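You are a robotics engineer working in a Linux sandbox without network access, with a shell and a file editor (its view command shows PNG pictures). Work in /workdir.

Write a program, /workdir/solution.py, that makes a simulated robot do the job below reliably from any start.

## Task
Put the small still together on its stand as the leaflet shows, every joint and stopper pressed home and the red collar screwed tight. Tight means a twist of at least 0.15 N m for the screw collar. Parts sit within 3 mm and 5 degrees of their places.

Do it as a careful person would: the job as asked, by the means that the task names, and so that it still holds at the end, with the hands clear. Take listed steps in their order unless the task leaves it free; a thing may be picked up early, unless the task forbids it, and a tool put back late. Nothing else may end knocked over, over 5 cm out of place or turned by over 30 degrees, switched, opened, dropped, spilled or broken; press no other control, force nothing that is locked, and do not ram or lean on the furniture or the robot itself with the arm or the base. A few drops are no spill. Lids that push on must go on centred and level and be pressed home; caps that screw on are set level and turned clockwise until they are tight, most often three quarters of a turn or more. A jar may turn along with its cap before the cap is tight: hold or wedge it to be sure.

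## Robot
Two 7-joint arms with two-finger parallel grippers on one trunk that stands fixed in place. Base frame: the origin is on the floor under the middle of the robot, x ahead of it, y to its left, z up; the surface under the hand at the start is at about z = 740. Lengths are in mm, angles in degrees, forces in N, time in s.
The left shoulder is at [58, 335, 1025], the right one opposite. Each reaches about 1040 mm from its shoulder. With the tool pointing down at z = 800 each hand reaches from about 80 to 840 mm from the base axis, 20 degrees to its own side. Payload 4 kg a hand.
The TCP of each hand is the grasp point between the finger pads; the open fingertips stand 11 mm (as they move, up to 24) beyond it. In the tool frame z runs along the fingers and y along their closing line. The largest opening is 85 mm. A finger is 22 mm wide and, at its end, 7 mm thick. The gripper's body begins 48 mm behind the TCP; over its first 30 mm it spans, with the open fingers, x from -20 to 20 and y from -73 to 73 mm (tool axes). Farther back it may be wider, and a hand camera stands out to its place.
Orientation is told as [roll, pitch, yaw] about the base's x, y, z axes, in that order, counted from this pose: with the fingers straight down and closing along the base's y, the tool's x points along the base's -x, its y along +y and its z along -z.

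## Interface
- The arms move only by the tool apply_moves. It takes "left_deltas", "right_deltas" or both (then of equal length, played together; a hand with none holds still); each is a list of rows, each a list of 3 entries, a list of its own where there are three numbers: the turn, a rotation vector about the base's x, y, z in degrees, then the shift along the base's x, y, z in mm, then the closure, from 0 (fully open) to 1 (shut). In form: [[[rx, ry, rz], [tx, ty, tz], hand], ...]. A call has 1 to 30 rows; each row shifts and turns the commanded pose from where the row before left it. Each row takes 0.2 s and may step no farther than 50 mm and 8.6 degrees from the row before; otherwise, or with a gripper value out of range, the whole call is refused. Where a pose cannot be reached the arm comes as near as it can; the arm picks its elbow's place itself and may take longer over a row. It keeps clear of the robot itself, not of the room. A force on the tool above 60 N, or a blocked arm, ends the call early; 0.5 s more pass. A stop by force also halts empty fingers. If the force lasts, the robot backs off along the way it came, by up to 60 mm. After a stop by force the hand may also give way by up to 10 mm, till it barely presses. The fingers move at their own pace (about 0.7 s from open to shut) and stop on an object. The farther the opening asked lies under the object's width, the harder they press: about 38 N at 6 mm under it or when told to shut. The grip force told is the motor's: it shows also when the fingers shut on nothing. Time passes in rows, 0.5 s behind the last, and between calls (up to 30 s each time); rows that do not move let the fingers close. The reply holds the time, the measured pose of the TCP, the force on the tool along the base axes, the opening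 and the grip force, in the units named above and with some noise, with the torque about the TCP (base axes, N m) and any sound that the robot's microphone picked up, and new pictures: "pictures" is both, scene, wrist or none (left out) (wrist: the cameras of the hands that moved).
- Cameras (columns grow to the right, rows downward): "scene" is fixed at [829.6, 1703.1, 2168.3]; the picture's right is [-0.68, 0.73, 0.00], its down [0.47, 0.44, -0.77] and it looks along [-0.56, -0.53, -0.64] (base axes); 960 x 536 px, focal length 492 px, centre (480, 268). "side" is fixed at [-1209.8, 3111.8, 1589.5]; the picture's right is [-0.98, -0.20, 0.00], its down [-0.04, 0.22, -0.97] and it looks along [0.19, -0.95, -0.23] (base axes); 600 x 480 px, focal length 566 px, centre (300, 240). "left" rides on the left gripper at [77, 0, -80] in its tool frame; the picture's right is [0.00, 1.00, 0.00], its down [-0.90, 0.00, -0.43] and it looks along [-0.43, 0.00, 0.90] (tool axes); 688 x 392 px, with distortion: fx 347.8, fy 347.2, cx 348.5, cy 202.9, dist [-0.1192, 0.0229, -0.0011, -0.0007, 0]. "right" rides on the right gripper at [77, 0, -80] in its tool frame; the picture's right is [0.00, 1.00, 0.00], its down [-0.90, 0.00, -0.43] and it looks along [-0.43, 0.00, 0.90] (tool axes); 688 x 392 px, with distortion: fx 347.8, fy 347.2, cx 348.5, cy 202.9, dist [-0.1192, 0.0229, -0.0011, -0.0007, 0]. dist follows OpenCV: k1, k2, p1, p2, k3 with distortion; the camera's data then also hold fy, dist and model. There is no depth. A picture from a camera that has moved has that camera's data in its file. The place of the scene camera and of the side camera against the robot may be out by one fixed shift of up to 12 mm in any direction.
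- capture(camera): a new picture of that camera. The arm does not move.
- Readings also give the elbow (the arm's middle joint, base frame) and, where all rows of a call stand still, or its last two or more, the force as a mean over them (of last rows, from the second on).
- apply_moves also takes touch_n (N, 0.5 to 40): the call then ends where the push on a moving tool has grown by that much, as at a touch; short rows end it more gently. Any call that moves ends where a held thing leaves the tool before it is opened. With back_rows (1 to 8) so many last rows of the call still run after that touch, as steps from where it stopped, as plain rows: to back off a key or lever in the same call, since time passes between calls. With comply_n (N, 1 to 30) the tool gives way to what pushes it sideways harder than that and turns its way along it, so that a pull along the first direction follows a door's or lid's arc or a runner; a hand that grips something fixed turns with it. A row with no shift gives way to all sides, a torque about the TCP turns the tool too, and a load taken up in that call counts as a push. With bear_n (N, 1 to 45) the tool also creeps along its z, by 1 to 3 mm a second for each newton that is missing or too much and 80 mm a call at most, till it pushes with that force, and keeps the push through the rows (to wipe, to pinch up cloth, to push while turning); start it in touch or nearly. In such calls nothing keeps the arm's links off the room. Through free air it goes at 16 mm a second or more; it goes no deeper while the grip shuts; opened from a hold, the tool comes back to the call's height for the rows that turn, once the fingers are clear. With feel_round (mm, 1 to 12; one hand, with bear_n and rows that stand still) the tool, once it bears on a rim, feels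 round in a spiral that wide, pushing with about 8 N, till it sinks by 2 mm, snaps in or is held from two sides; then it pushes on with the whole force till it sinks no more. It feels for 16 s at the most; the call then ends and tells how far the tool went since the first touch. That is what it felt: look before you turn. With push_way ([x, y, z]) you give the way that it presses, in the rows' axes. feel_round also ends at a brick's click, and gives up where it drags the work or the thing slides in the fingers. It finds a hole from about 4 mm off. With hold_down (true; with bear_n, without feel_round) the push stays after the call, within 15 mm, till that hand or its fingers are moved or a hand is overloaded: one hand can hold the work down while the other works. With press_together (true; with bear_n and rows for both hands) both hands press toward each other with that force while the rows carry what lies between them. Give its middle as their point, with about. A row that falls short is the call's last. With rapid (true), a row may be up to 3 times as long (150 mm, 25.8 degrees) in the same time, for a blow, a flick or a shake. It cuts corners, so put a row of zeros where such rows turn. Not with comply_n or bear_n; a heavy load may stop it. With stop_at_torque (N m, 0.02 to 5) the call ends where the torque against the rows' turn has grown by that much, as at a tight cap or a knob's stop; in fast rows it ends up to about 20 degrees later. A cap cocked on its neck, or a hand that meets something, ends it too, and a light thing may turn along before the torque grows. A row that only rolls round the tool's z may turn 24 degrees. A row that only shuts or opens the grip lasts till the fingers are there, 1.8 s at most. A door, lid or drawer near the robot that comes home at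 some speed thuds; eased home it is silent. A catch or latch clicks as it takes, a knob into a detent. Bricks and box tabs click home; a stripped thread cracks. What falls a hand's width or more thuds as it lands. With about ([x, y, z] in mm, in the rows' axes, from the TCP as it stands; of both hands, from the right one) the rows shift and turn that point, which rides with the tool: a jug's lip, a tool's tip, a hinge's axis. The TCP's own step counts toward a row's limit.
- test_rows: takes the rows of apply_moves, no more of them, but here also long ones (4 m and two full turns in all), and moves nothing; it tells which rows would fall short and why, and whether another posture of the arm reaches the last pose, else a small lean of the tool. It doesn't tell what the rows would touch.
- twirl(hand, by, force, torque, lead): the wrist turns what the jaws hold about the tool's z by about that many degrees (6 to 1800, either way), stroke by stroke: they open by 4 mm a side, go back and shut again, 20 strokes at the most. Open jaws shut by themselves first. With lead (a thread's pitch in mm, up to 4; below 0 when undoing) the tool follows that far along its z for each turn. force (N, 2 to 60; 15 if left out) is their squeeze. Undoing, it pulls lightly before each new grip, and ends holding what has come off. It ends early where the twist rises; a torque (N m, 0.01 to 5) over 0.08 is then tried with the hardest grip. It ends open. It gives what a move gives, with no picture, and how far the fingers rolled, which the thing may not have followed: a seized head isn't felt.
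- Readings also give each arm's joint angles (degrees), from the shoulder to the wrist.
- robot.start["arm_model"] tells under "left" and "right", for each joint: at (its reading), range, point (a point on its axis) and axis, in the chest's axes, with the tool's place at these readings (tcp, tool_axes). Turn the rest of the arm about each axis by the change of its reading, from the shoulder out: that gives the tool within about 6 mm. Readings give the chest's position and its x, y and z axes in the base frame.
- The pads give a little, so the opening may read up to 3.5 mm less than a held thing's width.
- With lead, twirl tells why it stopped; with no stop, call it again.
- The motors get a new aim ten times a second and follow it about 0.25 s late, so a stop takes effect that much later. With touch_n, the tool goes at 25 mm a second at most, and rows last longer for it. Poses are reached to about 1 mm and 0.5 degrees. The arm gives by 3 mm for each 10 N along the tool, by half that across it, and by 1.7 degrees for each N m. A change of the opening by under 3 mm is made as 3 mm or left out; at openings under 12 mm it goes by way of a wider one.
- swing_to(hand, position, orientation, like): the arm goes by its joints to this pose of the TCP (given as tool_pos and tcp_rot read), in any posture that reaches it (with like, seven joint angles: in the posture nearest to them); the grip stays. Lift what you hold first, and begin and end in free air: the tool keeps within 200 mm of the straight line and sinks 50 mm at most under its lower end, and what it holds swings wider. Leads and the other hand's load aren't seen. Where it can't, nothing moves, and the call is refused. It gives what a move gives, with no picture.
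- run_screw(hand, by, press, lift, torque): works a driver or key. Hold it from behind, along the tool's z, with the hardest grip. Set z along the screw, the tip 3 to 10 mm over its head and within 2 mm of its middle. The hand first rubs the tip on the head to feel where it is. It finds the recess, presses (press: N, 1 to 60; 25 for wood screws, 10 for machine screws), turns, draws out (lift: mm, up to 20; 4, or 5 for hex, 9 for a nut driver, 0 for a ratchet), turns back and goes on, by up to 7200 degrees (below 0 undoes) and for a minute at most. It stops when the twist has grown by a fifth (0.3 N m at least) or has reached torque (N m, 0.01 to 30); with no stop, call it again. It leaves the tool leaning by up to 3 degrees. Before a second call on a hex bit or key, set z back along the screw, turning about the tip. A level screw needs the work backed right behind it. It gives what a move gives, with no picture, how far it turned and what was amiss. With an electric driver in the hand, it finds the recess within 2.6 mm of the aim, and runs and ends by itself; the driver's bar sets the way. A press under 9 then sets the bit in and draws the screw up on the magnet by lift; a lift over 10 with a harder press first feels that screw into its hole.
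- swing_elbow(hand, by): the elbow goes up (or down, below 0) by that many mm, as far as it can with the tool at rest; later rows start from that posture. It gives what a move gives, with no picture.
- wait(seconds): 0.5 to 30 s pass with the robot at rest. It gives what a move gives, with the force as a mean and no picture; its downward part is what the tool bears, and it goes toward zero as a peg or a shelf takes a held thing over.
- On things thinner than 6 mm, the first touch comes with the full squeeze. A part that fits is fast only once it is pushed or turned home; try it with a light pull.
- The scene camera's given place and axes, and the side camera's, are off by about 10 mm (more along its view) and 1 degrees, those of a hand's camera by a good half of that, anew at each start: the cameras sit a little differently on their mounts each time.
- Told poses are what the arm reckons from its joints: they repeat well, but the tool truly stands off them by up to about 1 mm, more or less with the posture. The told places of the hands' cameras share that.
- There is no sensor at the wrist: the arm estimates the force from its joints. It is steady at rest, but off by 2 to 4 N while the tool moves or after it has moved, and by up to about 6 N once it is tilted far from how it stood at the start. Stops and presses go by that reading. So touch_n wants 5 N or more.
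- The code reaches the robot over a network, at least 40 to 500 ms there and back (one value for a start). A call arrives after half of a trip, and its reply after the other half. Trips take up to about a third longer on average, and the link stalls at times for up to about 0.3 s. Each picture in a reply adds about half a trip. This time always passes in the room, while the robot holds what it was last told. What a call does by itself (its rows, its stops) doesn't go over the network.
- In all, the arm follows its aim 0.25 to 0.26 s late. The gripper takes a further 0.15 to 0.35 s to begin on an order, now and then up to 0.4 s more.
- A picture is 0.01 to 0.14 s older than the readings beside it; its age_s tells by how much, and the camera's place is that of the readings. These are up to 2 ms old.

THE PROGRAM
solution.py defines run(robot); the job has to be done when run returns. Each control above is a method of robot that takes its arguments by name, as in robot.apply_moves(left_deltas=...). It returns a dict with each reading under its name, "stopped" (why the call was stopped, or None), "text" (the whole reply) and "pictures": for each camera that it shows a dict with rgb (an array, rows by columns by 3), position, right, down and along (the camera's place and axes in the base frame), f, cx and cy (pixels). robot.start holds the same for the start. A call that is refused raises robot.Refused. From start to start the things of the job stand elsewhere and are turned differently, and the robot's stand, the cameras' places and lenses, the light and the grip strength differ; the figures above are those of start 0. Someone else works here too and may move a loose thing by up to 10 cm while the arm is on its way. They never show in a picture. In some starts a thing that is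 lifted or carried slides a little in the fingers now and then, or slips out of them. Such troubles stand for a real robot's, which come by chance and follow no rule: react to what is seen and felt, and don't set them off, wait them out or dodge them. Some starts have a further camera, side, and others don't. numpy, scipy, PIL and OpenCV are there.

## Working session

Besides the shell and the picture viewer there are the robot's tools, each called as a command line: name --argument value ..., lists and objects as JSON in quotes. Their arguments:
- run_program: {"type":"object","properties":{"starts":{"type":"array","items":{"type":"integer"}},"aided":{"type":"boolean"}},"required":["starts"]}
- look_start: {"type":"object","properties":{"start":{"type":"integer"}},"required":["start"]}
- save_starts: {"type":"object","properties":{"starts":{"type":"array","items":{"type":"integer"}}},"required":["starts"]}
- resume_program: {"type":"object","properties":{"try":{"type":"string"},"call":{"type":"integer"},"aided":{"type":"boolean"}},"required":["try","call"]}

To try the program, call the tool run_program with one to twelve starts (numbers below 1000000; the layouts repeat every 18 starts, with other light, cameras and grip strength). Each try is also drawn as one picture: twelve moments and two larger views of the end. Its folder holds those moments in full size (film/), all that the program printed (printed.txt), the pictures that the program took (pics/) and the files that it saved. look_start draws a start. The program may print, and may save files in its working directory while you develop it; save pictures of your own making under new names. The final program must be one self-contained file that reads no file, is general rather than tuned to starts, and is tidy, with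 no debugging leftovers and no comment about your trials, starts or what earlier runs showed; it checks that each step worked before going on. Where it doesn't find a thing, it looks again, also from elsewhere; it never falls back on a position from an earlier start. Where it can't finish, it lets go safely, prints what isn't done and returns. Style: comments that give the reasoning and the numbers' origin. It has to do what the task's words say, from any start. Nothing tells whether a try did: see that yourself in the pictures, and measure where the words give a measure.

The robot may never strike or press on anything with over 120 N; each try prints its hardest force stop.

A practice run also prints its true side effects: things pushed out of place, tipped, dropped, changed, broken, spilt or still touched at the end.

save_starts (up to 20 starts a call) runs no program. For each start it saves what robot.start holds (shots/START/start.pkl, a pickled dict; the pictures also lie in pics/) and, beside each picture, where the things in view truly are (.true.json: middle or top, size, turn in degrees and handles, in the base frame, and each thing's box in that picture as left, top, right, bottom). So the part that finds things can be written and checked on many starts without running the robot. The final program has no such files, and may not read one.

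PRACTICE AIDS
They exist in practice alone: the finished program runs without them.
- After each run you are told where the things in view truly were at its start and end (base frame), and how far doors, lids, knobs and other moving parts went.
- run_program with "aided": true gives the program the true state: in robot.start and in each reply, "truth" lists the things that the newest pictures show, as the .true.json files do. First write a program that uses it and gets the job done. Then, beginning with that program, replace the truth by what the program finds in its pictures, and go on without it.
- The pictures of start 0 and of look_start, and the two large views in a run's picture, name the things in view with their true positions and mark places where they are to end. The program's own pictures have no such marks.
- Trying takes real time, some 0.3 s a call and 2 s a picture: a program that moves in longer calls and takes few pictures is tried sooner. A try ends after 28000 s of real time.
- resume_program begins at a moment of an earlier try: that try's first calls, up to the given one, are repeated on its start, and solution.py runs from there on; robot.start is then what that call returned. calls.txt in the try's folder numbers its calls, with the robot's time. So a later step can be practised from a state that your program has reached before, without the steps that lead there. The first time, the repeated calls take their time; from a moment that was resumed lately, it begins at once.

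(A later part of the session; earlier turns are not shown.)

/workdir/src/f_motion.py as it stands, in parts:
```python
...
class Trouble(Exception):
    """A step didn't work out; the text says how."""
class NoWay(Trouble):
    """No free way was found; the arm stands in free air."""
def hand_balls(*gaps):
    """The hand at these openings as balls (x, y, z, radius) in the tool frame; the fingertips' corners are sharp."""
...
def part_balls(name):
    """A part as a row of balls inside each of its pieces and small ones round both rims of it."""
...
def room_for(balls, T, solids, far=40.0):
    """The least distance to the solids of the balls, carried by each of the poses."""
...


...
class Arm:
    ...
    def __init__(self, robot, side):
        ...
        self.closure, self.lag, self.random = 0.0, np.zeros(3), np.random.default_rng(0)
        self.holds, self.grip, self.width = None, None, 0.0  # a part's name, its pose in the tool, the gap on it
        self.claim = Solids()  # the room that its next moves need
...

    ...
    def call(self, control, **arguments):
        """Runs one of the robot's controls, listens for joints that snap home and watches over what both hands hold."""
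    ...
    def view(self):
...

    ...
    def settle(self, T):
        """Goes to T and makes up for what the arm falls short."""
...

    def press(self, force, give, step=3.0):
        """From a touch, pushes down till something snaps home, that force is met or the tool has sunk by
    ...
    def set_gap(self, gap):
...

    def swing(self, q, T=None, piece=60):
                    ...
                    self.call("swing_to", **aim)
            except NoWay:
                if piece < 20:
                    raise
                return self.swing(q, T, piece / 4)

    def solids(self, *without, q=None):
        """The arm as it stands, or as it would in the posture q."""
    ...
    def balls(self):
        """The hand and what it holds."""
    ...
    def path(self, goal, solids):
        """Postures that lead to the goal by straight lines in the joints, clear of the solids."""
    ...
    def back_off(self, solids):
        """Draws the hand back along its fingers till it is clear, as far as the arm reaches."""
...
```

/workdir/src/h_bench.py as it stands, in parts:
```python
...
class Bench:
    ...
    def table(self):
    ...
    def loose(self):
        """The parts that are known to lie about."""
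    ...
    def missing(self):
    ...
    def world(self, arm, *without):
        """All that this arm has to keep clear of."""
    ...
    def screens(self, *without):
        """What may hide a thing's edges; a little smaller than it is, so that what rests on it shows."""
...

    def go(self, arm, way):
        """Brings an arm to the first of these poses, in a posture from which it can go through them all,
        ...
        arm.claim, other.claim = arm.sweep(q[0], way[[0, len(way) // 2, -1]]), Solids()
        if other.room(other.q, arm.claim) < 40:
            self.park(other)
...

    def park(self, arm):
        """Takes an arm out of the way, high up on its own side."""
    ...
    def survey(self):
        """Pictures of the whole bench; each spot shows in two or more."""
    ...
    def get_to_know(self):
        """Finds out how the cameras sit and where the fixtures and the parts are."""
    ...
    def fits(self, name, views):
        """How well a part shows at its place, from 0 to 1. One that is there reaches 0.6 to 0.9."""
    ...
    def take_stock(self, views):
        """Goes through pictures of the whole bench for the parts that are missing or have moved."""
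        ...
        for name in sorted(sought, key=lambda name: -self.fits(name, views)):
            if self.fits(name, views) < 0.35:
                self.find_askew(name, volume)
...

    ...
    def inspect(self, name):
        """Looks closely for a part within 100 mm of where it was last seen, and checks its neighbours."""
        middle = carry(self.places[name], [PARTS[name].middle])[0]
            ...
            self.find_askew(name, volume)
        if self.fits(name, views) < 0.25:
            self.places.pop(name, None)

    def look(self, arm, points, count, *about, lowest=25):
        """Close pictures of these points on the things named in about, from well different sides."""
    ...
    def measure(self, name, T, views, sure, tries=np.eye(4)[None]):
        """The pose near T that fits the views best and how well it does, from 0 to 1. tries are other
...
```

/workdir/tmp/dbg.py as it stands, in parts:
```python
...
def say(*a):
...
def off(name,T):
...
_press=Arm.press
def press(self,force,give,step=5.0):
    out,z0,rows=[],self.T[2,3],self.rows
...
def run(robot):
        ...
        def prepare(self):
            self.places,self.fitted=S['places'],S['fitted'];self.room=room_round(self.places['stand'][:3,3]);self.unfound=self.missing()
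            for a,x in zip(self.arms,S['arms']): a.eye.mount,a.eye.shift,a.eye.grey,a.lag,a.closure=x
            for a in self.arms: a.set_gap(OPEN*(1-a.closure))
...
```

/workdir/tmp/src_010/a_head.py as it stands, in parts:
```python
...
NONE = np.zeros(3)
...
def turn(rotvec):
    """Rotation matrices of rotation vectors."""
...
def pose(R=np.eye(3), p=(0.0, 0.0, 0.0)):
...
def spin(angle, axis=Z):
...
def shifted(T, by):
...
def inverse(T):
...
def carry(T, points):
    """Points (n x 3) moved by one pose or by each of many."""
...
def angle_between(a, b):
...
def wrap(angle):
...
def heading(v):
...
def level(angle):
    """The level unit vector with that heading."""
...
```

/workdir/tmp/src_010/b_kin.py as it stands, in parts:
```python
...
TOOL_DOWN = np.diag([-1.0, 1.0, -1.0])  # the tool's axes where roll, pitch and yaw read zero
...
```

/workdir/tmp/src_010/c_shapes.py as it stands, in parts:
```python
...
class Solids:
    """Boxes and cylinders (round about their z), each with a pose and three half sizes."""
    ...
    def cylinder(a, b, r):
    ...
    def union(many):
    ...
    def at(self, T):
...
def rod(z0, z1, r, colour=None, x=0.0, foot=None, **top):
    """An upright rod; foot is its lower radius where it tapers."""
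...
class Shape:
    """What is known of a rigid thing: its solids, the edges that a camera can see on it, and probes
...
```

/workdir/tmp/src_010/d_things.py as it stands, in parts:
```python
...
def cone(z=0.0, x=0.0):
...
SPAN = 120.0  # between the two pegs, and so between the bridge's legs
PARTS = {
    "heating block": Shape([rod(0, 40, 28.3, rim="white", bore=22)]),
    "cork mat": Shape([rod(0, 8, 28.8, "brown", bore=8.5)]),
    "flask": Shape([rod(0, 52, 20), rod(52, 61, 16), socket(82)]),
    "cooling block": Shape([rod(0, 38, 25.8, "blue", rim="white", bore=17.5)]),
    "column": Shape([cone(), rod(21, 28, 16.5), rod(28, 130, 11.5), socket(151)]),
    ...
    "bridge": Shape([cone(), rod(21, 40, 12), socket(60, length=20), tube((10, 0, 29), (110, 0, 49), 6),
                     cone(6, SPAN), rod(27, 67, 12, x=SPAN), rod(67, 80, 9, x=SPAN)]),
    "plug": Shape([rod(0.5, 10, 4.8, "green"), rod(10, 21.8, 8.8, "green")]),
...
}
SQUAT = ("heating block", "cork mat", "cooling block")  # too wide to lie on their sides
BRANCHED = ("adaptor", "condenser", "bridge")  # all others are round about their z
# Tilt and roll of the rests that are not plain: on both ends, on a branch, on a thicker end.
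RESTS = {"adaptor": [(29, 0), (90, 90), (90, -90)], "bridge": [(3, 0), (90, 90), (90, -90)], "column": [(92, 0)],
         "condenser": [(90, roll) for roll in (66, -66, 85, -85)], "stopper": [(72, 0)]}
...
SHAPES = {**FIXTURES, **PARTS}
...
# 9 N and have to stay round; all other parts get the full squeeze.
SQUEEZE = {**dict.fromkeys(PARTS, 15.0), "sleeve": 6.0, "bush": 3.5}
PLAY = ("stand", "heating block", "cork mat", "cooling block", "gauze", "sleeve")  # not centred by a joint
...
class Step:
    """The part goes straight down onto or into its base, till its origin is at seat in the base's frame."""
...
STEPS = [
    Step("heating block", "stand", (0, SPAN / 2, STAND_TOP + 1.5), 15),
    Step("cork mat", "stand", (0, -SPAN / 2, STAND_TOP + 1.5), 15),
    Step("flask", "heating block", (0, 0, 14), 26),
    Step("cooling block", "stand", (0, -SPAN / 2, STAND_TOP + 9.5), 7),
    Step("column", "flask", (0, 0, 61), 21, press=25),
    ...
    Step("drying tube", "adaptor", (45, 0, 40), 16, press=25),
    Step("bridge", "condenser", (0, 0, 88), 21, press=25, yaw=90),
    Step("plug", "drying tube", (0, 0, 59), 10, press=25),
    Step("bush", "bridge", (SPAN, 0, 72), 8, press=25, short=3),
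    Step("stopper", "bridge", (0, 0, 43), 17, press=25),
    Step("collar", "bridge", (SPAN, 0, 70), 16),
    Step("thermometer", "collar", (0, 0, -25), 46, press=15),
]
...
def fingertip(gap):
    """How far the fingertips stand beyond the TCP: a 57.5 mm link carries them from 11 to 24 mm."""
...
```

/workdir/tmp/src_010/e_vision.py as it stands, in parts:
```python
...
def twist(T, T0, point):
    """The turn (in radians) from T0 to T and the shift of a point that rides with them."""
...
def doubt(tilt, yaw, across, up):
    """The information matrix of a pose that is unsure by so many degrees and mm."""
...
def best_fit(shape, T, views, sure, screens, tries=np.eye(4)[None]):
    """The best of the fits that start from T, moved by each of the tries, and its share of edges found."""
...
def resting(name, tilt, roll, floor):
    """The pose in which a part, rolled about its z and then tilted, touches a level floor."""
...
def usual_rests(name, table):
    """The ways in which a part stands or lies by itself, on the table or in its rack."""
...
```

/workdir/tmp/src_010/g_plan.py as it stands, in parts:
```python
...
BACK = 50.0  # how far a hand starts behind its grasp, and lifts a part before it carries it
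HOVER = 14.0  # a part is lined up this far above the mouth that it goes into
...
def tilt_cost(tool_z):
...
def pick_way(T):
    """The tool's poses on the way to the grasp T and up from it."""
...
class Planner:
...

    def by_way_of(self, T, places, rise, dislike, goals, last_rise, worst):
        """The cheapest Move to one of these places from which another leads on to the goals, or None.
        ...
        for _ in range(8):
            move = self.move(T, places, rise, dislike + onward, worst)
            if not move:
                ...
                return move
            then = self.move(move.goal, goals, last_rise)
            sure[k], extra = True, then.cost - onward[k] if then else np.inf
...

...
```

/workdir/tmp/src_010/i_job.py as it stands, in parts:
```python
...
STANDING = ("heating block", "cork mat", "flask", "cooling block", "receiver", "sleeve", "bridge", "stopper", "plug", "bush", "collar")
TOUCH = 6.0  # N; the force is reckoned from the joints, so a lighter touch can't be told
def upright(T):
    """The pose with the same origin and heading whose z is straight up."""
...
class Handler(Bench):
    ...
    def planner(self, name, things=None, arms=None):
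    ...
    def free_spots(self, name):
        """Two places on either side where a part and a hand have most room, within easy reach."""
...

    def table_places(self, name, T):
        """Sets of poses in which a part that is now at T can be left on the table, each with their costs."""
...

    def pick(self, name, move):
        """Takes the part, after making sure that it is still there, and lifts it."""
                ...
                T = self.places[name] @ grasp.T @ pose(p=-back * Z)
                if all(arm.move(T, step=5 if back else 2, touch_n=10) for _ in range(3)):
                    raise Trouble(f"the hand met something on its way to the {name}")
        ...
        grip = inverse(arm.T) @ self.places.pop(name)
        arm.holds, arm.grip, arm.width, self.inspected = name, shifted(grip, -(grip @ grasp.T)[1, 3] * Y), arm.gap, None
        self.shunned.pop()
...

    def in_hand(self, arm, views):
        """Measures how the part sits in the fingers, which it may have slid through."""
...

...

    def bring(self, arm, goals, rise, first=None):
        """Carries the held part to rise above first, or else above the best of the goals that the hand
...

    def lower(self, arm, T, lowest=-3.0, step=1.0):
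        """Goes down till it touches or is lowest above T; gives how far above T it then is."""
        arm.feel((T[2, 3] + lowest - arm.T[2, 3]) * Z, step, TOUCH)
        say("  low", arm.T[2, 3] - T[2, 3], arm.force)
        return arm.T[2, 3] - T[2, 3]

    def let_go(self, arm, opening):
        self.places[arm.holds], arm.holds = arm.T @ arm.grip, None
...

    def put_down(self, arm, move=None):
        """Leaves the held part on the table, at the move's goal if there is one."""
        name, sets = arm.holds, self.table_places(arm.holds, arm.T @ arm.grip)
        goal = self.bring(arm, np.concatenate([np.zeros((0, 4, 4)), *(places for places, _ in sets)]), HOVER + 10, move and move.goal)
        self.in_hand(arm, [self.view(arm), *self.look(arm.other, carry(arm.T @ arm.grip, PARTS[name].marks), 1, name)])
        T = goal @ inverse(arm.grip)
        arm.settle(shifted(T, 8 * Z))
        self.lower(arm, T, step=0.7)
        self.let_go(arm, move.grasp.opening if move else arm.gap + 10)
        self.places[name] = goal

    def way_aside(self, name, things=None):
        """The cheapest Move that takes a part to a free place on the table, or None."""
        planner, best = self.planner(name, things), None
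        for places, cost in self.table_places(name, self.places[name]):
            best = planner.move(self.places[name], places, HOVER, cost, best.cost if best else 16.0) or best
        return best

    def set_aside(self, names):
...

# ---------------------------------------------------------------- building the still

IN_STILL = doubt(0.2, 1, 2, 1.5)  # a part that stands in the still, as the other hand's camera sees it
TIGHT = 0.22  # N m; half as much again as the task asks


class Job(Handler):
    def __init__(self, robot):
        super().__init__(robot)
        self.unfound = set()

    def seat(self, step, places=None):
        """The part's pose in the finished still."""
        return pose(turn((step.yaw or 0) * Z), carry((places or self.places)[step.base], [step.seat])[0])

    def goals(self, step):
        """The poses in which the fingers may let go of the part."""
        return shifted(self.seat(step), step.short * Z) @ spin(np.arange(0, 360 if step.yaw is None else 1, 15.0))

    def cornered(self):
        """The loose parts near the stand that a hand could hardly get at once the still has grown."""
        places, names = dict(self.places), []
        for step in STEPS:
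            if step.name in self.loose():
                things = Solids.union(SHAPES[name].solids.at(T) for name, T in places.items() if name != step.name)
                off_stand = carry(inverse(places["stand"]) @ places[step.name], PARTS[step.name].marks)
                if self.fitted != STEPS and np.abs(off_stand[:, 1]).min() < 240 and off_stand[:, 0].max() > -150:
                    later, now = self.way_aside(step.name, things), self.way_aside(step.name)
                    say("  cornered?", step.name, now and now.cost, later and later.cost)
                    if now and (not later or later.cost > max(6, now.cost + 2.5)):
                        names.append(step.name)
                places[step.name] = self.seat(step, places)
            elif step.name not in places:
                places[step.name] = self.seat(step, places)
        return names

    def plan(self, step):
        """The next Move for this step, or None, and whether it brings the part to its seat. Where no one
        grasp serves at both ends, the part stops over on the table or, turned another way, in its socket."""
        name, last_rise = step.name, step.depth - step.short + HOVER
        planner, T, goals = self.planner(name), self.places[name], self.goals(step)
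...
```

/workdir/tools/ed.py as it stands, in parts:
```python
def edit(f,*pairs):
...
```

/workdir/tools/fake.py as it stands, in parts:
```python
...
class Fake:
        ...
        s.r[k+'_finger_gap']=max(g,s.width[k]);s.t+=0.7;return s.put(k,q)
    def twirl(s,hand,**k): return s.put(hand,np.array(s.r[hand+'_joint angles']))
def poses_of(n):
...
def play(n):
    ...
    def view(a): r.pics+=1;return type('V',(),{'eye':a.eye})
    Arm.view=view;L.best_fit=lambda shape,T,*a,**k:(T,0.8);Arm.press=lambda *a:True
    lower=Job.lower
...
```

```bash
cd /workdir && PYTHONPATH=tools python - <<'EOF'
from ed import edit
edit('src/i_job.py',
('''    def table_places(self''','''    def pick(self'''),
'''    def table_places(self, name, T, count=1):
        """Sets of poses in which a part that is now at T can be left on the table, each with their costs:
        standing, and in so many of the ways of lying that are nearest to T."""
        rests, sets = usual_rests(name, self.table), []
        lying = sorted((rest for rest in rests[1:] if rest[2, 2] < 0.5), key=lambda rest: -rest[2, :3] @ T[2, :3])
        standing = [rests[name == "bridge"]] if name in STANDING else []
        for rest in standing + lying[:count]:
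            turned = spin(np.arange(0, 360, 30.0)) @ shifted(rest, -carry(rest, [PARTS[name].middle])[0] * (1, 1, 0))
            places = shifted(turned[:, None], self.free_spots(name)).reshape(-1, 4, 4)
            room = room_for(part_balls(name), places, self.things(name))
            if (room > 15).any():
                sets.append((places[room > 15], 0.5 * (rest[2, 2] > 0.5 and bool(lying)) + (40 - room[room > 15]) / 25))
        return sets

''',
'step=5 if back else 2, touch_n=10','step=5 if back else 2, touch=10',
'arm.holds, arm.grip, arm.width, self.inspected = name, shifted(grip, -(grip @ grasp.T)[1, 3] * Y), arm.gap, None',
'arm.holds, arm.grip, self.inspected = name, shifted(grip, -(grip @ grasp.T)[1, 3] * Y), None',
('''    def in_hand(self''','''    def bring(self'''),
'''    def in_hand(self, arm, own, views):
        """Measures how the part sits in the fingers, which it may have slid through, and tells whether it
        was seen. The hand's own view helps to tell what has happened; the other hand's give the place."""
        name, grasp, T = arm.holds, inverse(arm.grip), arm.T @ arm.grip
        axes, roll = block_diag(arm.T[:3, :3], arm.T[:3, :3]), np.append(T[:3, 2], NONE) * np.radians(4) * (name in BRANCHED)

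        def sure(*spread):
            spread = axes @ np.diag(np.append(np.radians(spread[:3]), spread[3:]) ** 2) @ axes.T
            return np.linalg.inv(spread + np.outer(roll, roll))
        rolls = spin(np.array([0, 5, -5.0] if name in ("adaptor", "condenser") else [0.0]))
        found, score = self.measure(name, T, [own, *views], sure(0.25, 0.4, 0.25, 2, 2, 2), rolls)
        # Between flat pads a part can turn about their closing line and slide along them, and little else.
        slides = [NONE, 7 * X, -7 * X, 7 * Z, -7 * Z] if score < 0.45 else [NONE]
        tries = np.array([grasp @ pose(turn(angle * Y), slide) @ arm.grip for angle in (0, 6, -6, 14, -14) for slide in slides])
        slid, slid_score = self.measure(name, T, [own, *views], sure(1, 5, 1, 4, 2, 4), (tries[:, None] @ rolls).reshape(-1, 4, 4))
        say("  held", score, twist(found, T, NONE) * np.repeat([57.3, 1], 3), slid_score, twist(slid, T, NONE) * np.repeat([57.3, 1], 3))
        found, score = self.measure(name, slid if slid_score > score + 0.06 else found, views or [own], sure(0.25, 0.4, 0.25, 2, 2, 2))
        say("  ->", score, off(name, found))
        if score > 0.25:
            arm.grip = inverse(arm.T) @ found
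        return score > 0.25

''',
('''    def lower(self''','''    def let_go'''),
'''    def lower(self, arm, T, lowest=-3.0, step=1.0):
        """Goes down till it touches or is lowest above T; gives how far above T it then is."""
        arm.move(shifted(T, lowest * Z), step, TOUCH)
        say("  low", arm.T[2, 3] - T[2, 3], arm.force)
        return arm.T[2, 3] - T[2, 3]

''',
('''    def put_down(self''','''    def way_aside'''),
'''    def put_down(self, arm, move=None):
        """Leaves the held part on the table, at the move's goal if there is one."""
        name, sets = arm.holds, self.table_places(arm.holds, arm.T @ arm.grip, 4)
        try:
            goal = self.bring(arm, np.concatenate([np.zeros((0, 4, 4)), *(places for places, _ in sets)]), HOVER + 10, move and move.goal)
        except NoWay:
            # Then it is set down as it hangs under the hand, and may topple.
            down = pose(turn(np.outer(np.arange(0, 360, 45.0), Z))[:, None] @ TOOL_DOWN, self.free_spots(name))
            reach = (arm.balls()[:, 2] + arm.balls()[:, 3]).max()
            goal = self.bring(arm, shifted(down.reshape(-1, 4, 4), (self.table + reach + 2) * Z) @ arm.grip, HOVER + 10)
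        self.in_hand(arm, self.view(arm), self.look(arm.other, carry(arm.T @ arm.grip, PARTS[name].marks), 2, name))
        T = goal @ inverse(arm.grip)
        arm.settle(shifted(T, 15 * Z))
        self.lower(arm, T)
        self.let_go(arm, move.grasp.opening if move else arm.gap + 10)
        self.places[name] = goal

''',
('''# ---------------------------------------------------------------- building the still''',None),
'''# ---------------------------------------------------------------- building the still

IN_STILL = doubt(0.2, 1, 2, 1.5)  # a part that stands in the still, as the other hand's camera sees it
TOWER = ("receiver", "adaptor", "condenser", "drying tube")  # joined to each other, but loose in their block
ASIDES = np.array([NONE, *(1.3 * level(np.arange(0, 360, 90.0)))])  # a cone finds its socket from 1.5 mm off
TIGHT = 0.22  # N m; half as much again as the task asks


class Job(Handler):
    """Fits the parts in the leaflet's order. A part is fitted once it has been let go of in its place, and
    home once that has been heard, felt or seen."""

    def __init__(self, robot):
        super().__init__(robot)
        self.unfound, self.home = set(), set()

    def seat(self, step):
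        """The part's pose in the finished still."""
        base = self.places["stand"] if step.base == "stand" else self.seat(next(s for s in STEPS if s.name == step.base))
        return pose(turn((step.yaw or 0) * Z), carry(base, [step.seat])[0])

    def goals(self, step):
        """The poses in which the fingers may let go of the part, and their costs. The adaptor may go in any
        way round, since the receiver can be turned with it afterwards."""
        angles = np.arange(0, 360 if step.yaw is None or step.name == "adaptor" else 1, 15.0)
        return shifted(self.seat(step), step.short * Z) @ spin(angles), (step.name == "adaptor") * np.sqrt(np.abs(wrap(angles)) / 45)

    def cornered(self):
        """The loose parts near the stand that a hand could hardly get at once the still has grown."""
        places, names = dict(self.places), []
        for step in STEPS:
            if step.name in self.loose():
                things = Solids.union(SHAPES[name].solids.at(T) for name, T in places.items() if name != step.name)
                off_stand = carry(inverse(places["stand"]) @ places[step.name], PARTS[step.name].marks)
                if np.abs(off_stand[:, 1]).min() < 240 and off_stand[:, 0].max() > -150:
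                    later, now = self.way_aside(step.name, things), self.way_aside(step.name)
                    say("  cornered?", step.name, now and now.cost, later and later.cost)
                    if now and (not later or later.cost > max(6, now.cost + 2.5)):
                        names.append(step.name)
            places[step.name] = self.seat(step)
        return names

    def plan(self, step):
        """The next Move for this step, or None, and whether it brings the part to its seat. Where no one
        grasp serves well at both ends, the part stops over on the table."""
        name, rise = step.name, step.depth - step.short + HOVER
        planner, T, (goals, dislike) = self.planner(name), self.places[name], self.goals(step)
        best = direct = planner.move(T, goals, rise, dislike)
        if not direct or direct.cost > 6:
            for places, cost in self.table_places(name, T):
                best = planner.by_way_of(T, places, cost + 2.5, goals, rise, best.cost if best else 25.0) or best
        return best, best is direct

    def pieces(self, names, T):
        """The rods of these parts, in the frame T."""
        return [replace(r, **dict(zip("ab", carry(inverse(T) @ self.places[name], [r.a, r.b])))) for name in names for r in PARTS[name].rods]

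    def tower_foot(self):
        """The frame of the cold tower: the middle of its foot, with x toward the side arm."""
        return pose(self.places["adaptor"][:3, :3], self.places["receiver"][:3, 3])

    def move_tower(self, foot):
        change = foot @ inverse(self.tower_foot())
        self.places.update({name: change @ self.places[name] for name in TOWER if name in self.fitted})

    def sight_tower(self, views):
        """Measures how the cold tower is turned and how it leans; its block leaves it 5 degrees for that."""
        names, foot = [name for name in TOWER if name in self.fitted], self.tower_foot()
        tries = pose(turn(list(itertools.product((0, 2, -2), (0, 2, -2, 4), (0, 6, -6)))))
        found, score = best_fit(Shape(self.pieces(names, foot)), foot, views, doubt(1.5, 4, 2, 1.5), self.screens(*names), tries)
        if score > 0.3:
            self.move_tower(found)
        say("  tower", score, heading(found[:3, 0]), angle_between(found[:3, 2], Z), off(names[-1], self.places[names[-1]]))
        return score > 0.3

    def mouth(self, base, point, views):
        """Where the views show this point of the base, or None. All joined pieces right under it count,
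        since the mouth itself may be clear glass."""
        shape, T, names = SHAPES[base], self.places[base], [base]
        if base not in PLAY:
            T, point, names = T @ pose(p=point), NONE, [name for name in self.fitted if name not in PLAY]
            shape = Shape([r for r in self.pieces(names, T) if np.abs([r.a[:2], r.b[:2]]).max() < 5 and r.b[2] > -80])
        found, score = best_fit(shape, T, views, doubt(0.02, 0.2, 2, 1) if base == "stand" else IN_STILL, self.screens(*names), pose(p=3 * ASIDES))
        say("  mouth", score, (carry(found, [point]) - carry(T, [point]))[0])
        return carry(found, [point])[0] if score > 0.3 else None

    def line_up(self, arm, step, goal):
        """Has the other hand's camera look at the held part and the mouths under it from two sides, so that
        its own errors are the same for both. Gives the tool's pose with the part on its seat, and the base's mouth."""
        name, views, own = step.name, [], self.view(arm)
        mouths, anchor = [(step.base, step.seat + step.depth * Z)], step.depth * Z
        if name == "bridge":
            mouths, anchor = [*mouths, ("column", PARTS["column"].marks[-1])], anchor + HOT_TIP
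        for lowest in (25, 15):
            points = [carry(self.places[base], [point])[0] - 15 * Z for base, point in mouths]
            views += self.look(arm.other, [*points, *carry(arm.T @ arm.grip, PARTS[name].marks)], 2, name, step.base, lowest=lowest)
            if name == "bridge":
                self.sight_tower(views)
            found = [self.mouth(base, point, views) for base, point in mouths]
            if self.in_hand(arm, own, views) and all(point is not None for point in found):
                R = (goal if name in BRANCHED else upright(arm.T @ arm.grip))[:3, :3]
                return pose(R, found[-1] - R @ anchor) @ inverse(arm.grip), found[0]
        raise Trouble(f"the {name} and its seat can't be made out")

    def hook(self, arm, seated, mouth):
        """The drying tube makes the cold tower lean. So the bridge is tipped by 6 degrees, which lets its cold
        cone go 8 mm into that tower while the hot one stays 4.5 mm over the column, and draws the tower
        upright. Gives the tool's pose for that, or None if the cone didn't go in."""
        bridge = seated @ arm.grip
        R = turn(-6 * bridge[:3, 1]) @ bridge[:3, :3]
        for aside in ASIDES:
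            T = pose(R, mouth + aside - 8 * Z) @ inverse(arm.grip)
            arm.settle(shifted(T, 12 * Z))
            if self.lower(arm, T, 0) < 4:
                return pose(R, carry(bridge, [HOT_TIP])[0] + (21 + 4.5) * Z - R @ HOT_TIP) @ inverse(arm.grip)
            arm.move(shifted(T, 12 * Z), step=2)
        return None

    def enter(self, arm, step, seated, start):
        """Lowers the held part from start and presses it home, if it is a joint. Tells whether it is in;
        where it has landed on the rim, it goes back."""
        snaps = arm.snaps
        arm.settle(start)
        left = self.lower(arm, seated, 12) if step.name == "bridge" else 0
        if left < 15:
            left = self.lower(arm, seated, step.short or -3, 1 if step.depth < 50 else 2)
            if step.press and left < step.depth - 2.5 and arm.snaps == snaps:
                arm.press(step.press, left + 3)
                left = arm.T[2, 3] - seated[2, 3]
        if arm.snaps > snaps:
            self.home.add(step.name)
        elif left > step.depth * (0.5 if step.press or step.depth < 12 else 0.75):
            arm.move(start, step=2)
            return False
        return True

    def insert(self, arm, step, move):
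        """Puts the held part on its seat. Where it lands on the rim instead, it tries the spots round about
        and then looks again."""
        name, rise = step.name, step.depth - step.short + HOVER
        goal = self.bring(arm, self.goals(step)[0], rise, move.goal)
        for _ in range(3):
            seated, mouth = self.line_up(arm, step, goal)
            hover = shifted(seated, (step.depth + HOVER) * Z)
            try:
                arm.settle(shifted(seated, np.clip(arm.T[2, 3] - seated[2, 3], step.depth + 4, step.depth + HOVER) * Z))
                start = self.hook(arm, seated, mouth) if name == "bridge" else shifted(seated, (step.depth + 4) * Z)
                if start is not None and any(self.enter(arm, step, shifted(seated, aside), shifted(start, aside)) for aside in ASIDES):
                    break
            except Trouble:
                arm.move(shifted(arm.T, max(0, hover[2, 3] - arm.T[2, 3]) * Z), step=5)
                raise
            arm.move(shifted(arm.T, (hover[2, 3] - arm.T[2, 3]) * Z), step=5)
        else:
            self.shunned.append(seated)
            raise Trouble(f"the {name} doesn't go onto its seat")
        self.fitted.append(name)
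        self.let_go(arm, move.grasp.opening)
        self.places[name] = pose(upright(self.places[name])[:3, :3], self.seat(step)[:3, 3])
        if name == "bridge":
            self.move_tower(upright(self.tower_foot()))
        self.placer = arm

    def over(self, point, gap, opening, tilts, angle=0.0, arms=None):
        """Brings a hand over that point of the still, with room to turn by angle about it. Gives its arm,
        and the tool's pose with the middle between the fingertips at the point."""
        R = (turn(np.outer(np.arange(0, 360, 15.0), Z))[:, None] @ turn(np.outer(tilts, Y)) @ TOOL_DOWN).reshape(-1, 3, 3)
        T, arms = pose(R, point - fingertip(gap) * R[:, :, 2]), arms or self.arms
        turns = pose(p=point) @ spin(np.linspace(0, angle, 1 + int(np.ceil(abs(angle) / 15)))) @ pose(p=-point)
        ways = np.concatenate([shifted(T[:, None], np.outer((28, 12), Z)), turns @ T[:, None]], 1)
        # What the hand holds turns with it, so on that way only the column can be in its way.
        room = np.minimum(room_for(hand_balls(opening), ways[:, :3], self.things(), 20).min(1) + 3,
                          room_for(hand_balls(opening), ways[:, 2:], PARTS["column"].solids.at(self.places["column"]), 20).min(1))
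        cost = np.where(room > 1, (20 - room) / 8 + 20 * tilt_cost(T[:, 2, 2]), np.inf)
        found = [arm.reach(ways, Solids.union([self.room, self.things()])) for arm in arms]
        costs = np.array([cost + strain + np.abs(q - arm.q).max(1) / 100 for arm, (q, strain) in zip(arms, found)])
        a, k = np.unravel_index(np.argmin(costs), costs.shape)
        say("  over", arms[a].side, costs[a, k], angle_between(T[k, :3, 2], -Z), room[k])
        if not np.isfinite(costs[a, k]):
            raise NoWay("no hand can get over that part of the still")
        arms[a].set_gap(opening)
        self.go(arms[a], ways[k])
        return arms[a], T[k]

    def face_tower(self):
        """Turns the cold tower by its top socket toward where the side arm points away from the hot one.
        Tells whether it was seen to stand so already."""
        names, foot = [name for name in TOWER if name in self.fitted], self.tower_foot()
        top = PARTS[names[:3][-1]].rods[2].b
        points = np.concatenate([carry(self.places[name], PARTS[name].marks) for name in names[1:]])
        if not self.sight_tower(self.look(self.placer.other, points, 2, *names)):
            raise Trouble("the cold tower can't be made out")
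        angle = wrap(-90 - heading(self.tower_foot()[:3, 0]))
        if abs(angle) < 2.5:
            return True
        leaning = carry(self.places[names[:3][-1]], [top])[0]
        point = np.append(foot[:2, 3], leaning[2] - 14)
        opening = 38 + 2 * np.linalg.norm(leaning[:2] - point[:2])
        arm, T = self.over(point, 24.6, opening, (0,), angle)
        arm.settle(T)
        arm.set_gap(10)
        for share in (0.5, 1):
            arm.move(T @ spin(-share * angle), step=9)
        self.move_tower(self.tower_foot() @ spin(angle))
        arm.set_gap(opening)
        arm.back_off(self.world(arm))
        self.placer = arm
        return False

    def locate(self, step):
        """Looks for a fitted part on its seat or on the way down to it, and gives how far above it it is.
        Where it is not, it counts as loose again."""
        name, T = step.name, self.places[step.name]
        tries, views = pose(p=np.outer(np.arange(0, min(step.depth, 30) + 1, 5.0), Z)), [self.view(self.placer)]
        for least in (0.45, 0.3):
            found, score = self.measure(name, T, views, doubt(1.5, 3, 2, 2), tries)
            say("  after", score, found[:3, 3] - T[:3, 3], angle_between(found[:3, 2], Z), off(name, found))
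            if score > least:
                return found
            if least > 0.4:
                views = self.look(self.placer.other, carry(T, PARTS[name].marks), 3, name, step.base)
        self.fitted.remove(name)
        self.inspect(name)
        raise Trouble(f"the {name} didn't stay in its place")

    def press_on(self, step, T, force, x=0.0):
        """Presses with the fingertips on the top of the leg at x of the part at T. Gives how far above its seat
        they then felt it to be."""
        top = max((r for r in PARTS[step.name].rods if r.a[0] == r.b[0] == x), key=lambda r: r.b[2])
        gap, point = max(0, 2 * top.rb - 13), carry(T, [top.b])[0]  # the 7 mm thick fingers cover the rim on either side
        arm, tool = self.over(point, gap, gap, (0, 8, -8, 16, -16))
        tool = shifted(tool, (carry(self.places[step.name], [top.b])[0, 2] - point[2] + min(top.rb, 11) * abs(tool[2, 0])) * Z)
        arm.settle(shifted(tool, (point[2] - carry(self.places[step.name], [top.b])[0, 2] + 10) * Z))
        arm.press(force, self.lower(arm, tool) + 4)
        left, self.placer = arm.T[2, 3] - tool[2, 3], arm
        say("  pressed on", left)
        arm.back_off(self.world(arm))
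        return left

    def tighten(self, T):
        """The left hand screws the collar at T down while the right one keeps the bridge from turning along.
        Tells whether it took the torque."""
        (arm, holder), bridge, point = self.arms, self.places["bridge"], carry(T, [(0, 0, 8)])[0]
        tool = self.over(point, 26, 38, (0,), arms=[arm])[1]
        # The turning fingers sweep 60 mm round the collar, and the camera 105 mm.
        swept = [Solids.cylinder(point + up * Z, point + 400 * Z, radius) for up, radius in ((0, 60), (85, 105))]
        things = Solids.union([self.things("bridge"), arm.solids(), *swept])
        move = self.planner("bridge", things, [holder]).move(bridge, bridge[None], 0)
        if not move:
            raise NoWay("the bridge can't be held")
        say("  holder", move.cost, angle_between((bridge @ move.grasp.T)[:3, 2], -Z), move.grasp.T[:3, 3], move.grasp.width)
        holder.set_gap(move.grasp.opening)
        self.go(holder, pick_way(bridge @ move.grasp.T)[:5], make_room=False)
        try:
            holder.move(bridge @ move.grasp.T, step=3, touch=10)
            holder.set_gap(max(0, move.grasp.width - 15))
            seen, score = self.measure("collar", T, [self.view(arm)], doubt(0.3, 1, 2, 0.3))
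            say("  collar", score, seen[:3, 3] - T[:3, 3], off("collar", seen))
            arm.settle(shifted(tool, (seen - T)[:3, 3] * (score > 0.3) * (1, 1, 0)))
            for _ in range(3):
                reply = arm.call("twirl", hand=arm.side, by=540, force=25, torque=TIGHT, lead=3)
                say("  twirl", arm.T[:3, 3] - tool[:3, 3], [l for l in reply["text"].split("\\n") if not l.startswith(("left_", "right_", "chest", "clock"))], {k: v for k, v in reply.items() if not k.startswith(("left_", "right_", "chest", "text", "truth", "pict"))})
                if reply["stopped"]:
                    return True
            return False
        finally:
            for hand, opening in ((arm, 40), (holder, move.grasp.opening)):
                hand.set_gap(opening)
                hand.back_off(self.world(hand))

    def secure(self, step):
        """Does the next thing that a fitted part needs, and tells whether it is all done."""
        name, snaps = step.name, self.placer.snaps
        if name not in self.home:
            T = self.locate(step)
            left = T[2, 3] - self.places[name][2, 3]
            if name == "collar":
                home = self.tighten(T)
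            elif step.press:
                self.press_on(step, T, 36, SPAN * (name == "bridge"))
                home = self.placer.snaps > snaps
            else:
                # The bush is too small to see whether it is cocked, so it is always pressed level.
                home = left < 4 and name != "bush" or self.press_on(step, T, 15) < 2.5
            if not home:
                raise Trouble(f"the {name} isn't home")
            self.home.add(name)
        return name not in ("adaptor", "drying tube") or self.face_tower()

    def advance(self, step):
        """Does the next thing that brings this step's part nearer to its seat."""
        name = step.name
        for arm in self.arms:
            if arm.holds:
                self.put_down(arm)
        if name in self.missing() or self.missing() - self.unfound:
            self.take_stock(self.survey())
            self.unfound = self.missing()
            if name in self.unfound:
                raise Trouble(f"the {name} wasn't found")
        lifted = shifted(self.places[name], np.outer(np.arange(6, BACK, 4), Z))
        falling = shifted(self.seat(step), np.outer(np.arange(0, step.depth + HOVER, 5), Z))
        if self.set_aside(self.near(name, falling, 6) + self.near(name, lifted, -1)):
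            return
        move, final = self.plan(step)
        if not move:
            if not self.set_aside(self.near(name, np.array([self.places[name], self.seat(step)]), 90)):
                raise Trouble(f"no way was found to take the {name}")
            return
        say(name, move.arm.side, final, move.cost, move.goal[:3, 3], heading(move.goal[:3, 0]), "tilts", angle_between((self.places[name] @ move.grasp.T)[:3, 2], -Z), angle_between((move.goal @ move.grasp.T)[:3, 2], -Z))
        self.pick(name, move)
        if final:
            self.insert(move.arm, step, move)
        else:
            self.put_down(move.arm, move)

    def do(self, step):
        troubles = []
        for _ in range(12):
            try:
                if step.name not in self.fitted:
                    self.advance(step)
                elif self.secure(step):
                    return
            except Trouble as trouble:
                say("!!", trouble)
                troubles.append(trouble)
                if len(troubles) > 4:
                    break
        raise troubles[-1] if troubles else Trouble(f"the {step.name} couldn't be fitted")

    def prepare(self):
        self.get_to_know()
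        for name in self.cornered():
            try:
                self.set_aside([name])
            except Trouble as trouble:
                say("!!", trouble)
                break


def run(robot):
    job = Job(robot)
    job.prepare()
    for step in STEPS:
        if step.name not in job.home:
            job.do(step)
    for arm in job.arms:
        job.park(arm)
''')
edit('src/i_job.py','self.unfound, self.home = set(), set()','self.unfound, self.home, self.placer = set(), set(), self.arms[0]  # placer: the arm last at the still')
edit('src/f_motion.py','self.holds, self.grip, self.width = None, None, 0.0  # a part\'s name, its pose in the tool, the gap on it','self.holds, self.grip = None, None  # a part\'s name and its pose in the tool')
edit('src/g_plan.py','def by_way_of(self, T, places, rise, dislike, goals, last_rise, worst):','def by_way_of(self, T, places, dislike, goals, rise, worst):',
'move = self.move(T, places, rise, dislike + onward, worst)','move = self.move(T, places, HOVER, dislike + onward, worst)','self.move(move.goal, goals, last_rise)','self.move(move.goal, goals, rise)')
edit('src/h_bench.py','def go(self, arm, way):','def go(self, arm, way, make_room=True):',
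'        if other.room(other.q, arm.claim) < 40:','        if make_room and other.room(other.q, arm.claim) < 40:',
'''        except NoWay:
            self.park(other)
''','''        except NoWay:
            if not make_room:
                raise
            self.park(other)
''',
'last seen, and checks its neighbours.','last seen.','if self.fits(name, views) < 0.25:','if self.fits(name, views) < 0.35:')
edit('src/d_things.py','cone(6, SPAN), rod(27, 67','cone(7, SPAN), rod(28, 67',
'SQUAT = (','HOT_TIP = np.array([SPAN, 0, 7])  # the end of the bridge\'s cone for the column\nSQUAT = (',
'"sleeve": 6.0','"sleeve": 4.5',
'Step("bridge", "condenser", (0, 0, 88), 21','Step("bridge", "condenser", (0, 0, 88.5), 21',
'Step("bush", "bridge", (SPAN, 0, 72), 8, press=25, short=3)','Step("bush", "bridge", (SPAN, 0, 75), 5)',
'Step("collar", "bridge", (SPAN, 0, 70), 16)','Step("collar", "bridge", (SPAN, 0, 77.5), 11.5)',
'Step("thermometer", "collar", (0, 0, -25), 46, press=15)','Step("thermometer", "collar", (0, 0, -25), 46, press=20)',
'"adaptor": [(29, 0), (90, 90), (90, -90)]','"adaptor": [(29, 0), (90, 87), (90, -87)]')
edit('tmp/dbg.py','def press(self,force,give,step=5.0)','def press(self,force,give,step=3.0)',
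"self.unfound=self.missing()\n","self.unfound=self.missing();self.home=set(self.fitted)\n")
edit('tools/fake.py','Arm.press=lambda *a:True','Arm.press=lambda a,*x:setattr(a,"heard",a.heard+1)',"def twirl(s,hand,**k): return s.put(hand,np.array(s.r[hand+'_joint angles']))","def twirl(s,hand,**k): return {**s.put(hand,np.array(s.r[hand+'_joint angles'])),'stopped':'tight'}")
EOF
python - <<'EOF'
import sys;sys.path.insert(0,'/workdir/tools')
from common import *
for roll in (87,93):
    T=resting('adaptor',90,roll,740);print(roll,carry(T,[(0,0,50),(45,0,45)]))
EOF
grep -n "def resting" -A8 src/e_vision.py; (timeout 500 python tools/fake.py 13 -v | grep -v "^  low\|^  seen\|^  held\|^  ->\|^  mouth\|^  grip\|^  after" > tmp/f13.txt 2>&1 &  timeout 500 python tools/fake.py 12 > tmp/f12.txt 2>&1; wait); cut -c1-150 tmp/f13.txt; tail -16 tmp/f12.txt | cut -c1-150
```

```text
87 [[ 50.     0.   752.53]
 [ 45.    44.94 750.18]]
93 [[ 50.     0.   752.25]
 [ 45.    44.94 754.61]]
293:def resting(name, tilt, roll, floor):
294-    """The pose in which a part, rolled about its z and then tilted, touches a level floor."""
295-    R = turn([0, tilt, 0]) @ turn([0, 0, roll])
296-    return pose(R, (0, 0, floor - (PARTS[name].hull @ R.T)[:, 2].min()))
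297-
298-
299-def usual_rests(name, table):
300-    """The ways in which a part stands or lies by itself, on the table or in its rack."""
301-    rests = [resting(name, *way, table) for way in [(0, 0), *RESTS.get(name, [] if name in SQUAT else [(90, 0)])]]
== layout 13
  cornered? flask 0.5 0.5
  cornered? column 0.6 0.6
  cornered? receiver 1.7 1.7
  cornered? condenser 2.7 2.7
  cornered? drying tube 1.6 1.6
  cornered? plug 1.7 2.1
  cornered? stopper 9.3 8.9
heating block left True 0.5 [543.5 -27.  762.5] 180.0 tilts 0.0 0.0
cork mat right True 3.0 [ 543.2 -147.   762.5] -165.0 tilts 0.0 0.0
flask right True 0.7 [543.5 -27.  776.5] -90.0 tilts 0.0 0.0
cooling block right True 0.1 [ 543.2 -147.   770.5] -150.0 tilts 0.0 0.0
column left True 1.8 [543.5 -27.  837.5] -120.0 tilts 47.0 45.0
receiver right True 0.7 [ 543.2 -147.   784.5] 75.0 tilts 0.0 0.0
gauze left True 3.7 [543.5 -27.  912. ] 60.0 tilts 15.0 15.0
adaptor right False 5.3 [326.2  55.7 753.1] 30.0 tilts 15.0 15.0
adaptor right True 3.7 [ 543.2 -147.   831.5] -165.0 tilts 45.0 45.0
  tower 0.8 -165.0 0.0
  over right 2.8 0.0 9.7
  tower 0.8 -90.0 0.0
sleeve left True 1.2 [543.5 -27.  865.5] 15.0 tilts 0.0 0.0
condenser right True 0.6 [ 543.2 -147.   871.5] 0.0 tilts 0.0 0.0
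drying tube right True 3.3 [ 543.2 -192.   871.5] 90.0 tilts 30.0 60.0
  tower 0.8 -90.0 0.0
bridge left True 6.2 [ 543.2 -147.   960. ] 90.0 tilts 60.0 80.2
  tower 0.8 -90.0 0.0
plug right True 6.7 [ 543.2 -192.   930.5] 75.0 tilts 0.0 90.0
bush right True 4.1 [ 543.2  -27.  1035. ] -165.0 tilts 15.0 15.0
  over right 2.6 8.0 2.8
  pressed on -0.0
stopper left False 15.9 [445.4 380.  746.1] 0.0 tilts 61.6 61.9
stopper left True 4.4 [ 543.2 -147.  1003. ] -30.0 tilts 27.0 45.0
collar right True 2.3 [ 543.2  -27.  1037.5] -45.0 tilts 15.0 15.0
  over left 5.6 0.0 9.0
  holder 4.1 30.0 [-6.   0.  61.5] 24.6
  collar 0.8 [0. 0. 0.]
  twirl [-0.  0. -0.] [''] {'stopped': 'tight', 'clock': 0.0, 'arm_model': {'left': {'at': [-1.53, 15.16, -32.59, 87.39, 8.25, 79.84, 148.37], 'range'
thermometer right True 0.7 [ 543.2  -27.  1012.5] -120.0 tilts 15.0 15.0
robot 1227 s, 567 calls, 111 pics, cpu 113
condenser right True 3.2 [594.8 -97.9 871.3] 0.0 tilts 15.0 75.0
drying tube right True 2.3 [ 594.8 -142.9  871.3] 75.0 tilts 30.0 60.0
bridge left False 6.6 [398.1 260.  740.7] 0.0 tilts 30.0 60.0
bridge left True 0.7 [594.8 -97.9 959.8] 90.0 tilts 21.7 18.7
plug right True 4.4 [ 594.8 -142.9  930.3] 90.0 tilts 30.0 60.0
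bush right True 4.2 [ 594.8   22.1 1034.8] -105.0 tilts 15.0 15.0
stopper right True 3.4 [ 594.8  -97.9 1002.8] 90.0 tilts 42.0 30.0
collar right True 2.4 [ 594.8   22.1 1037.3] -135.0 tilts 15.0 15.0
!! no hand can get over that part of the still
!! no hand can get over that part of the still
!! no hand can get over that part of the still
!! no hand can get over that part of the still
!! no hand can get over that part of the still
!! collar NoWay('no hand can get over that part of the still')
thermometer right True 1.4 [ 594.8   22.1 1012.3] -135.0 tilts 15.0 15.0
robot 1165 s, 539 calls, 114 pics, cpu 79
```

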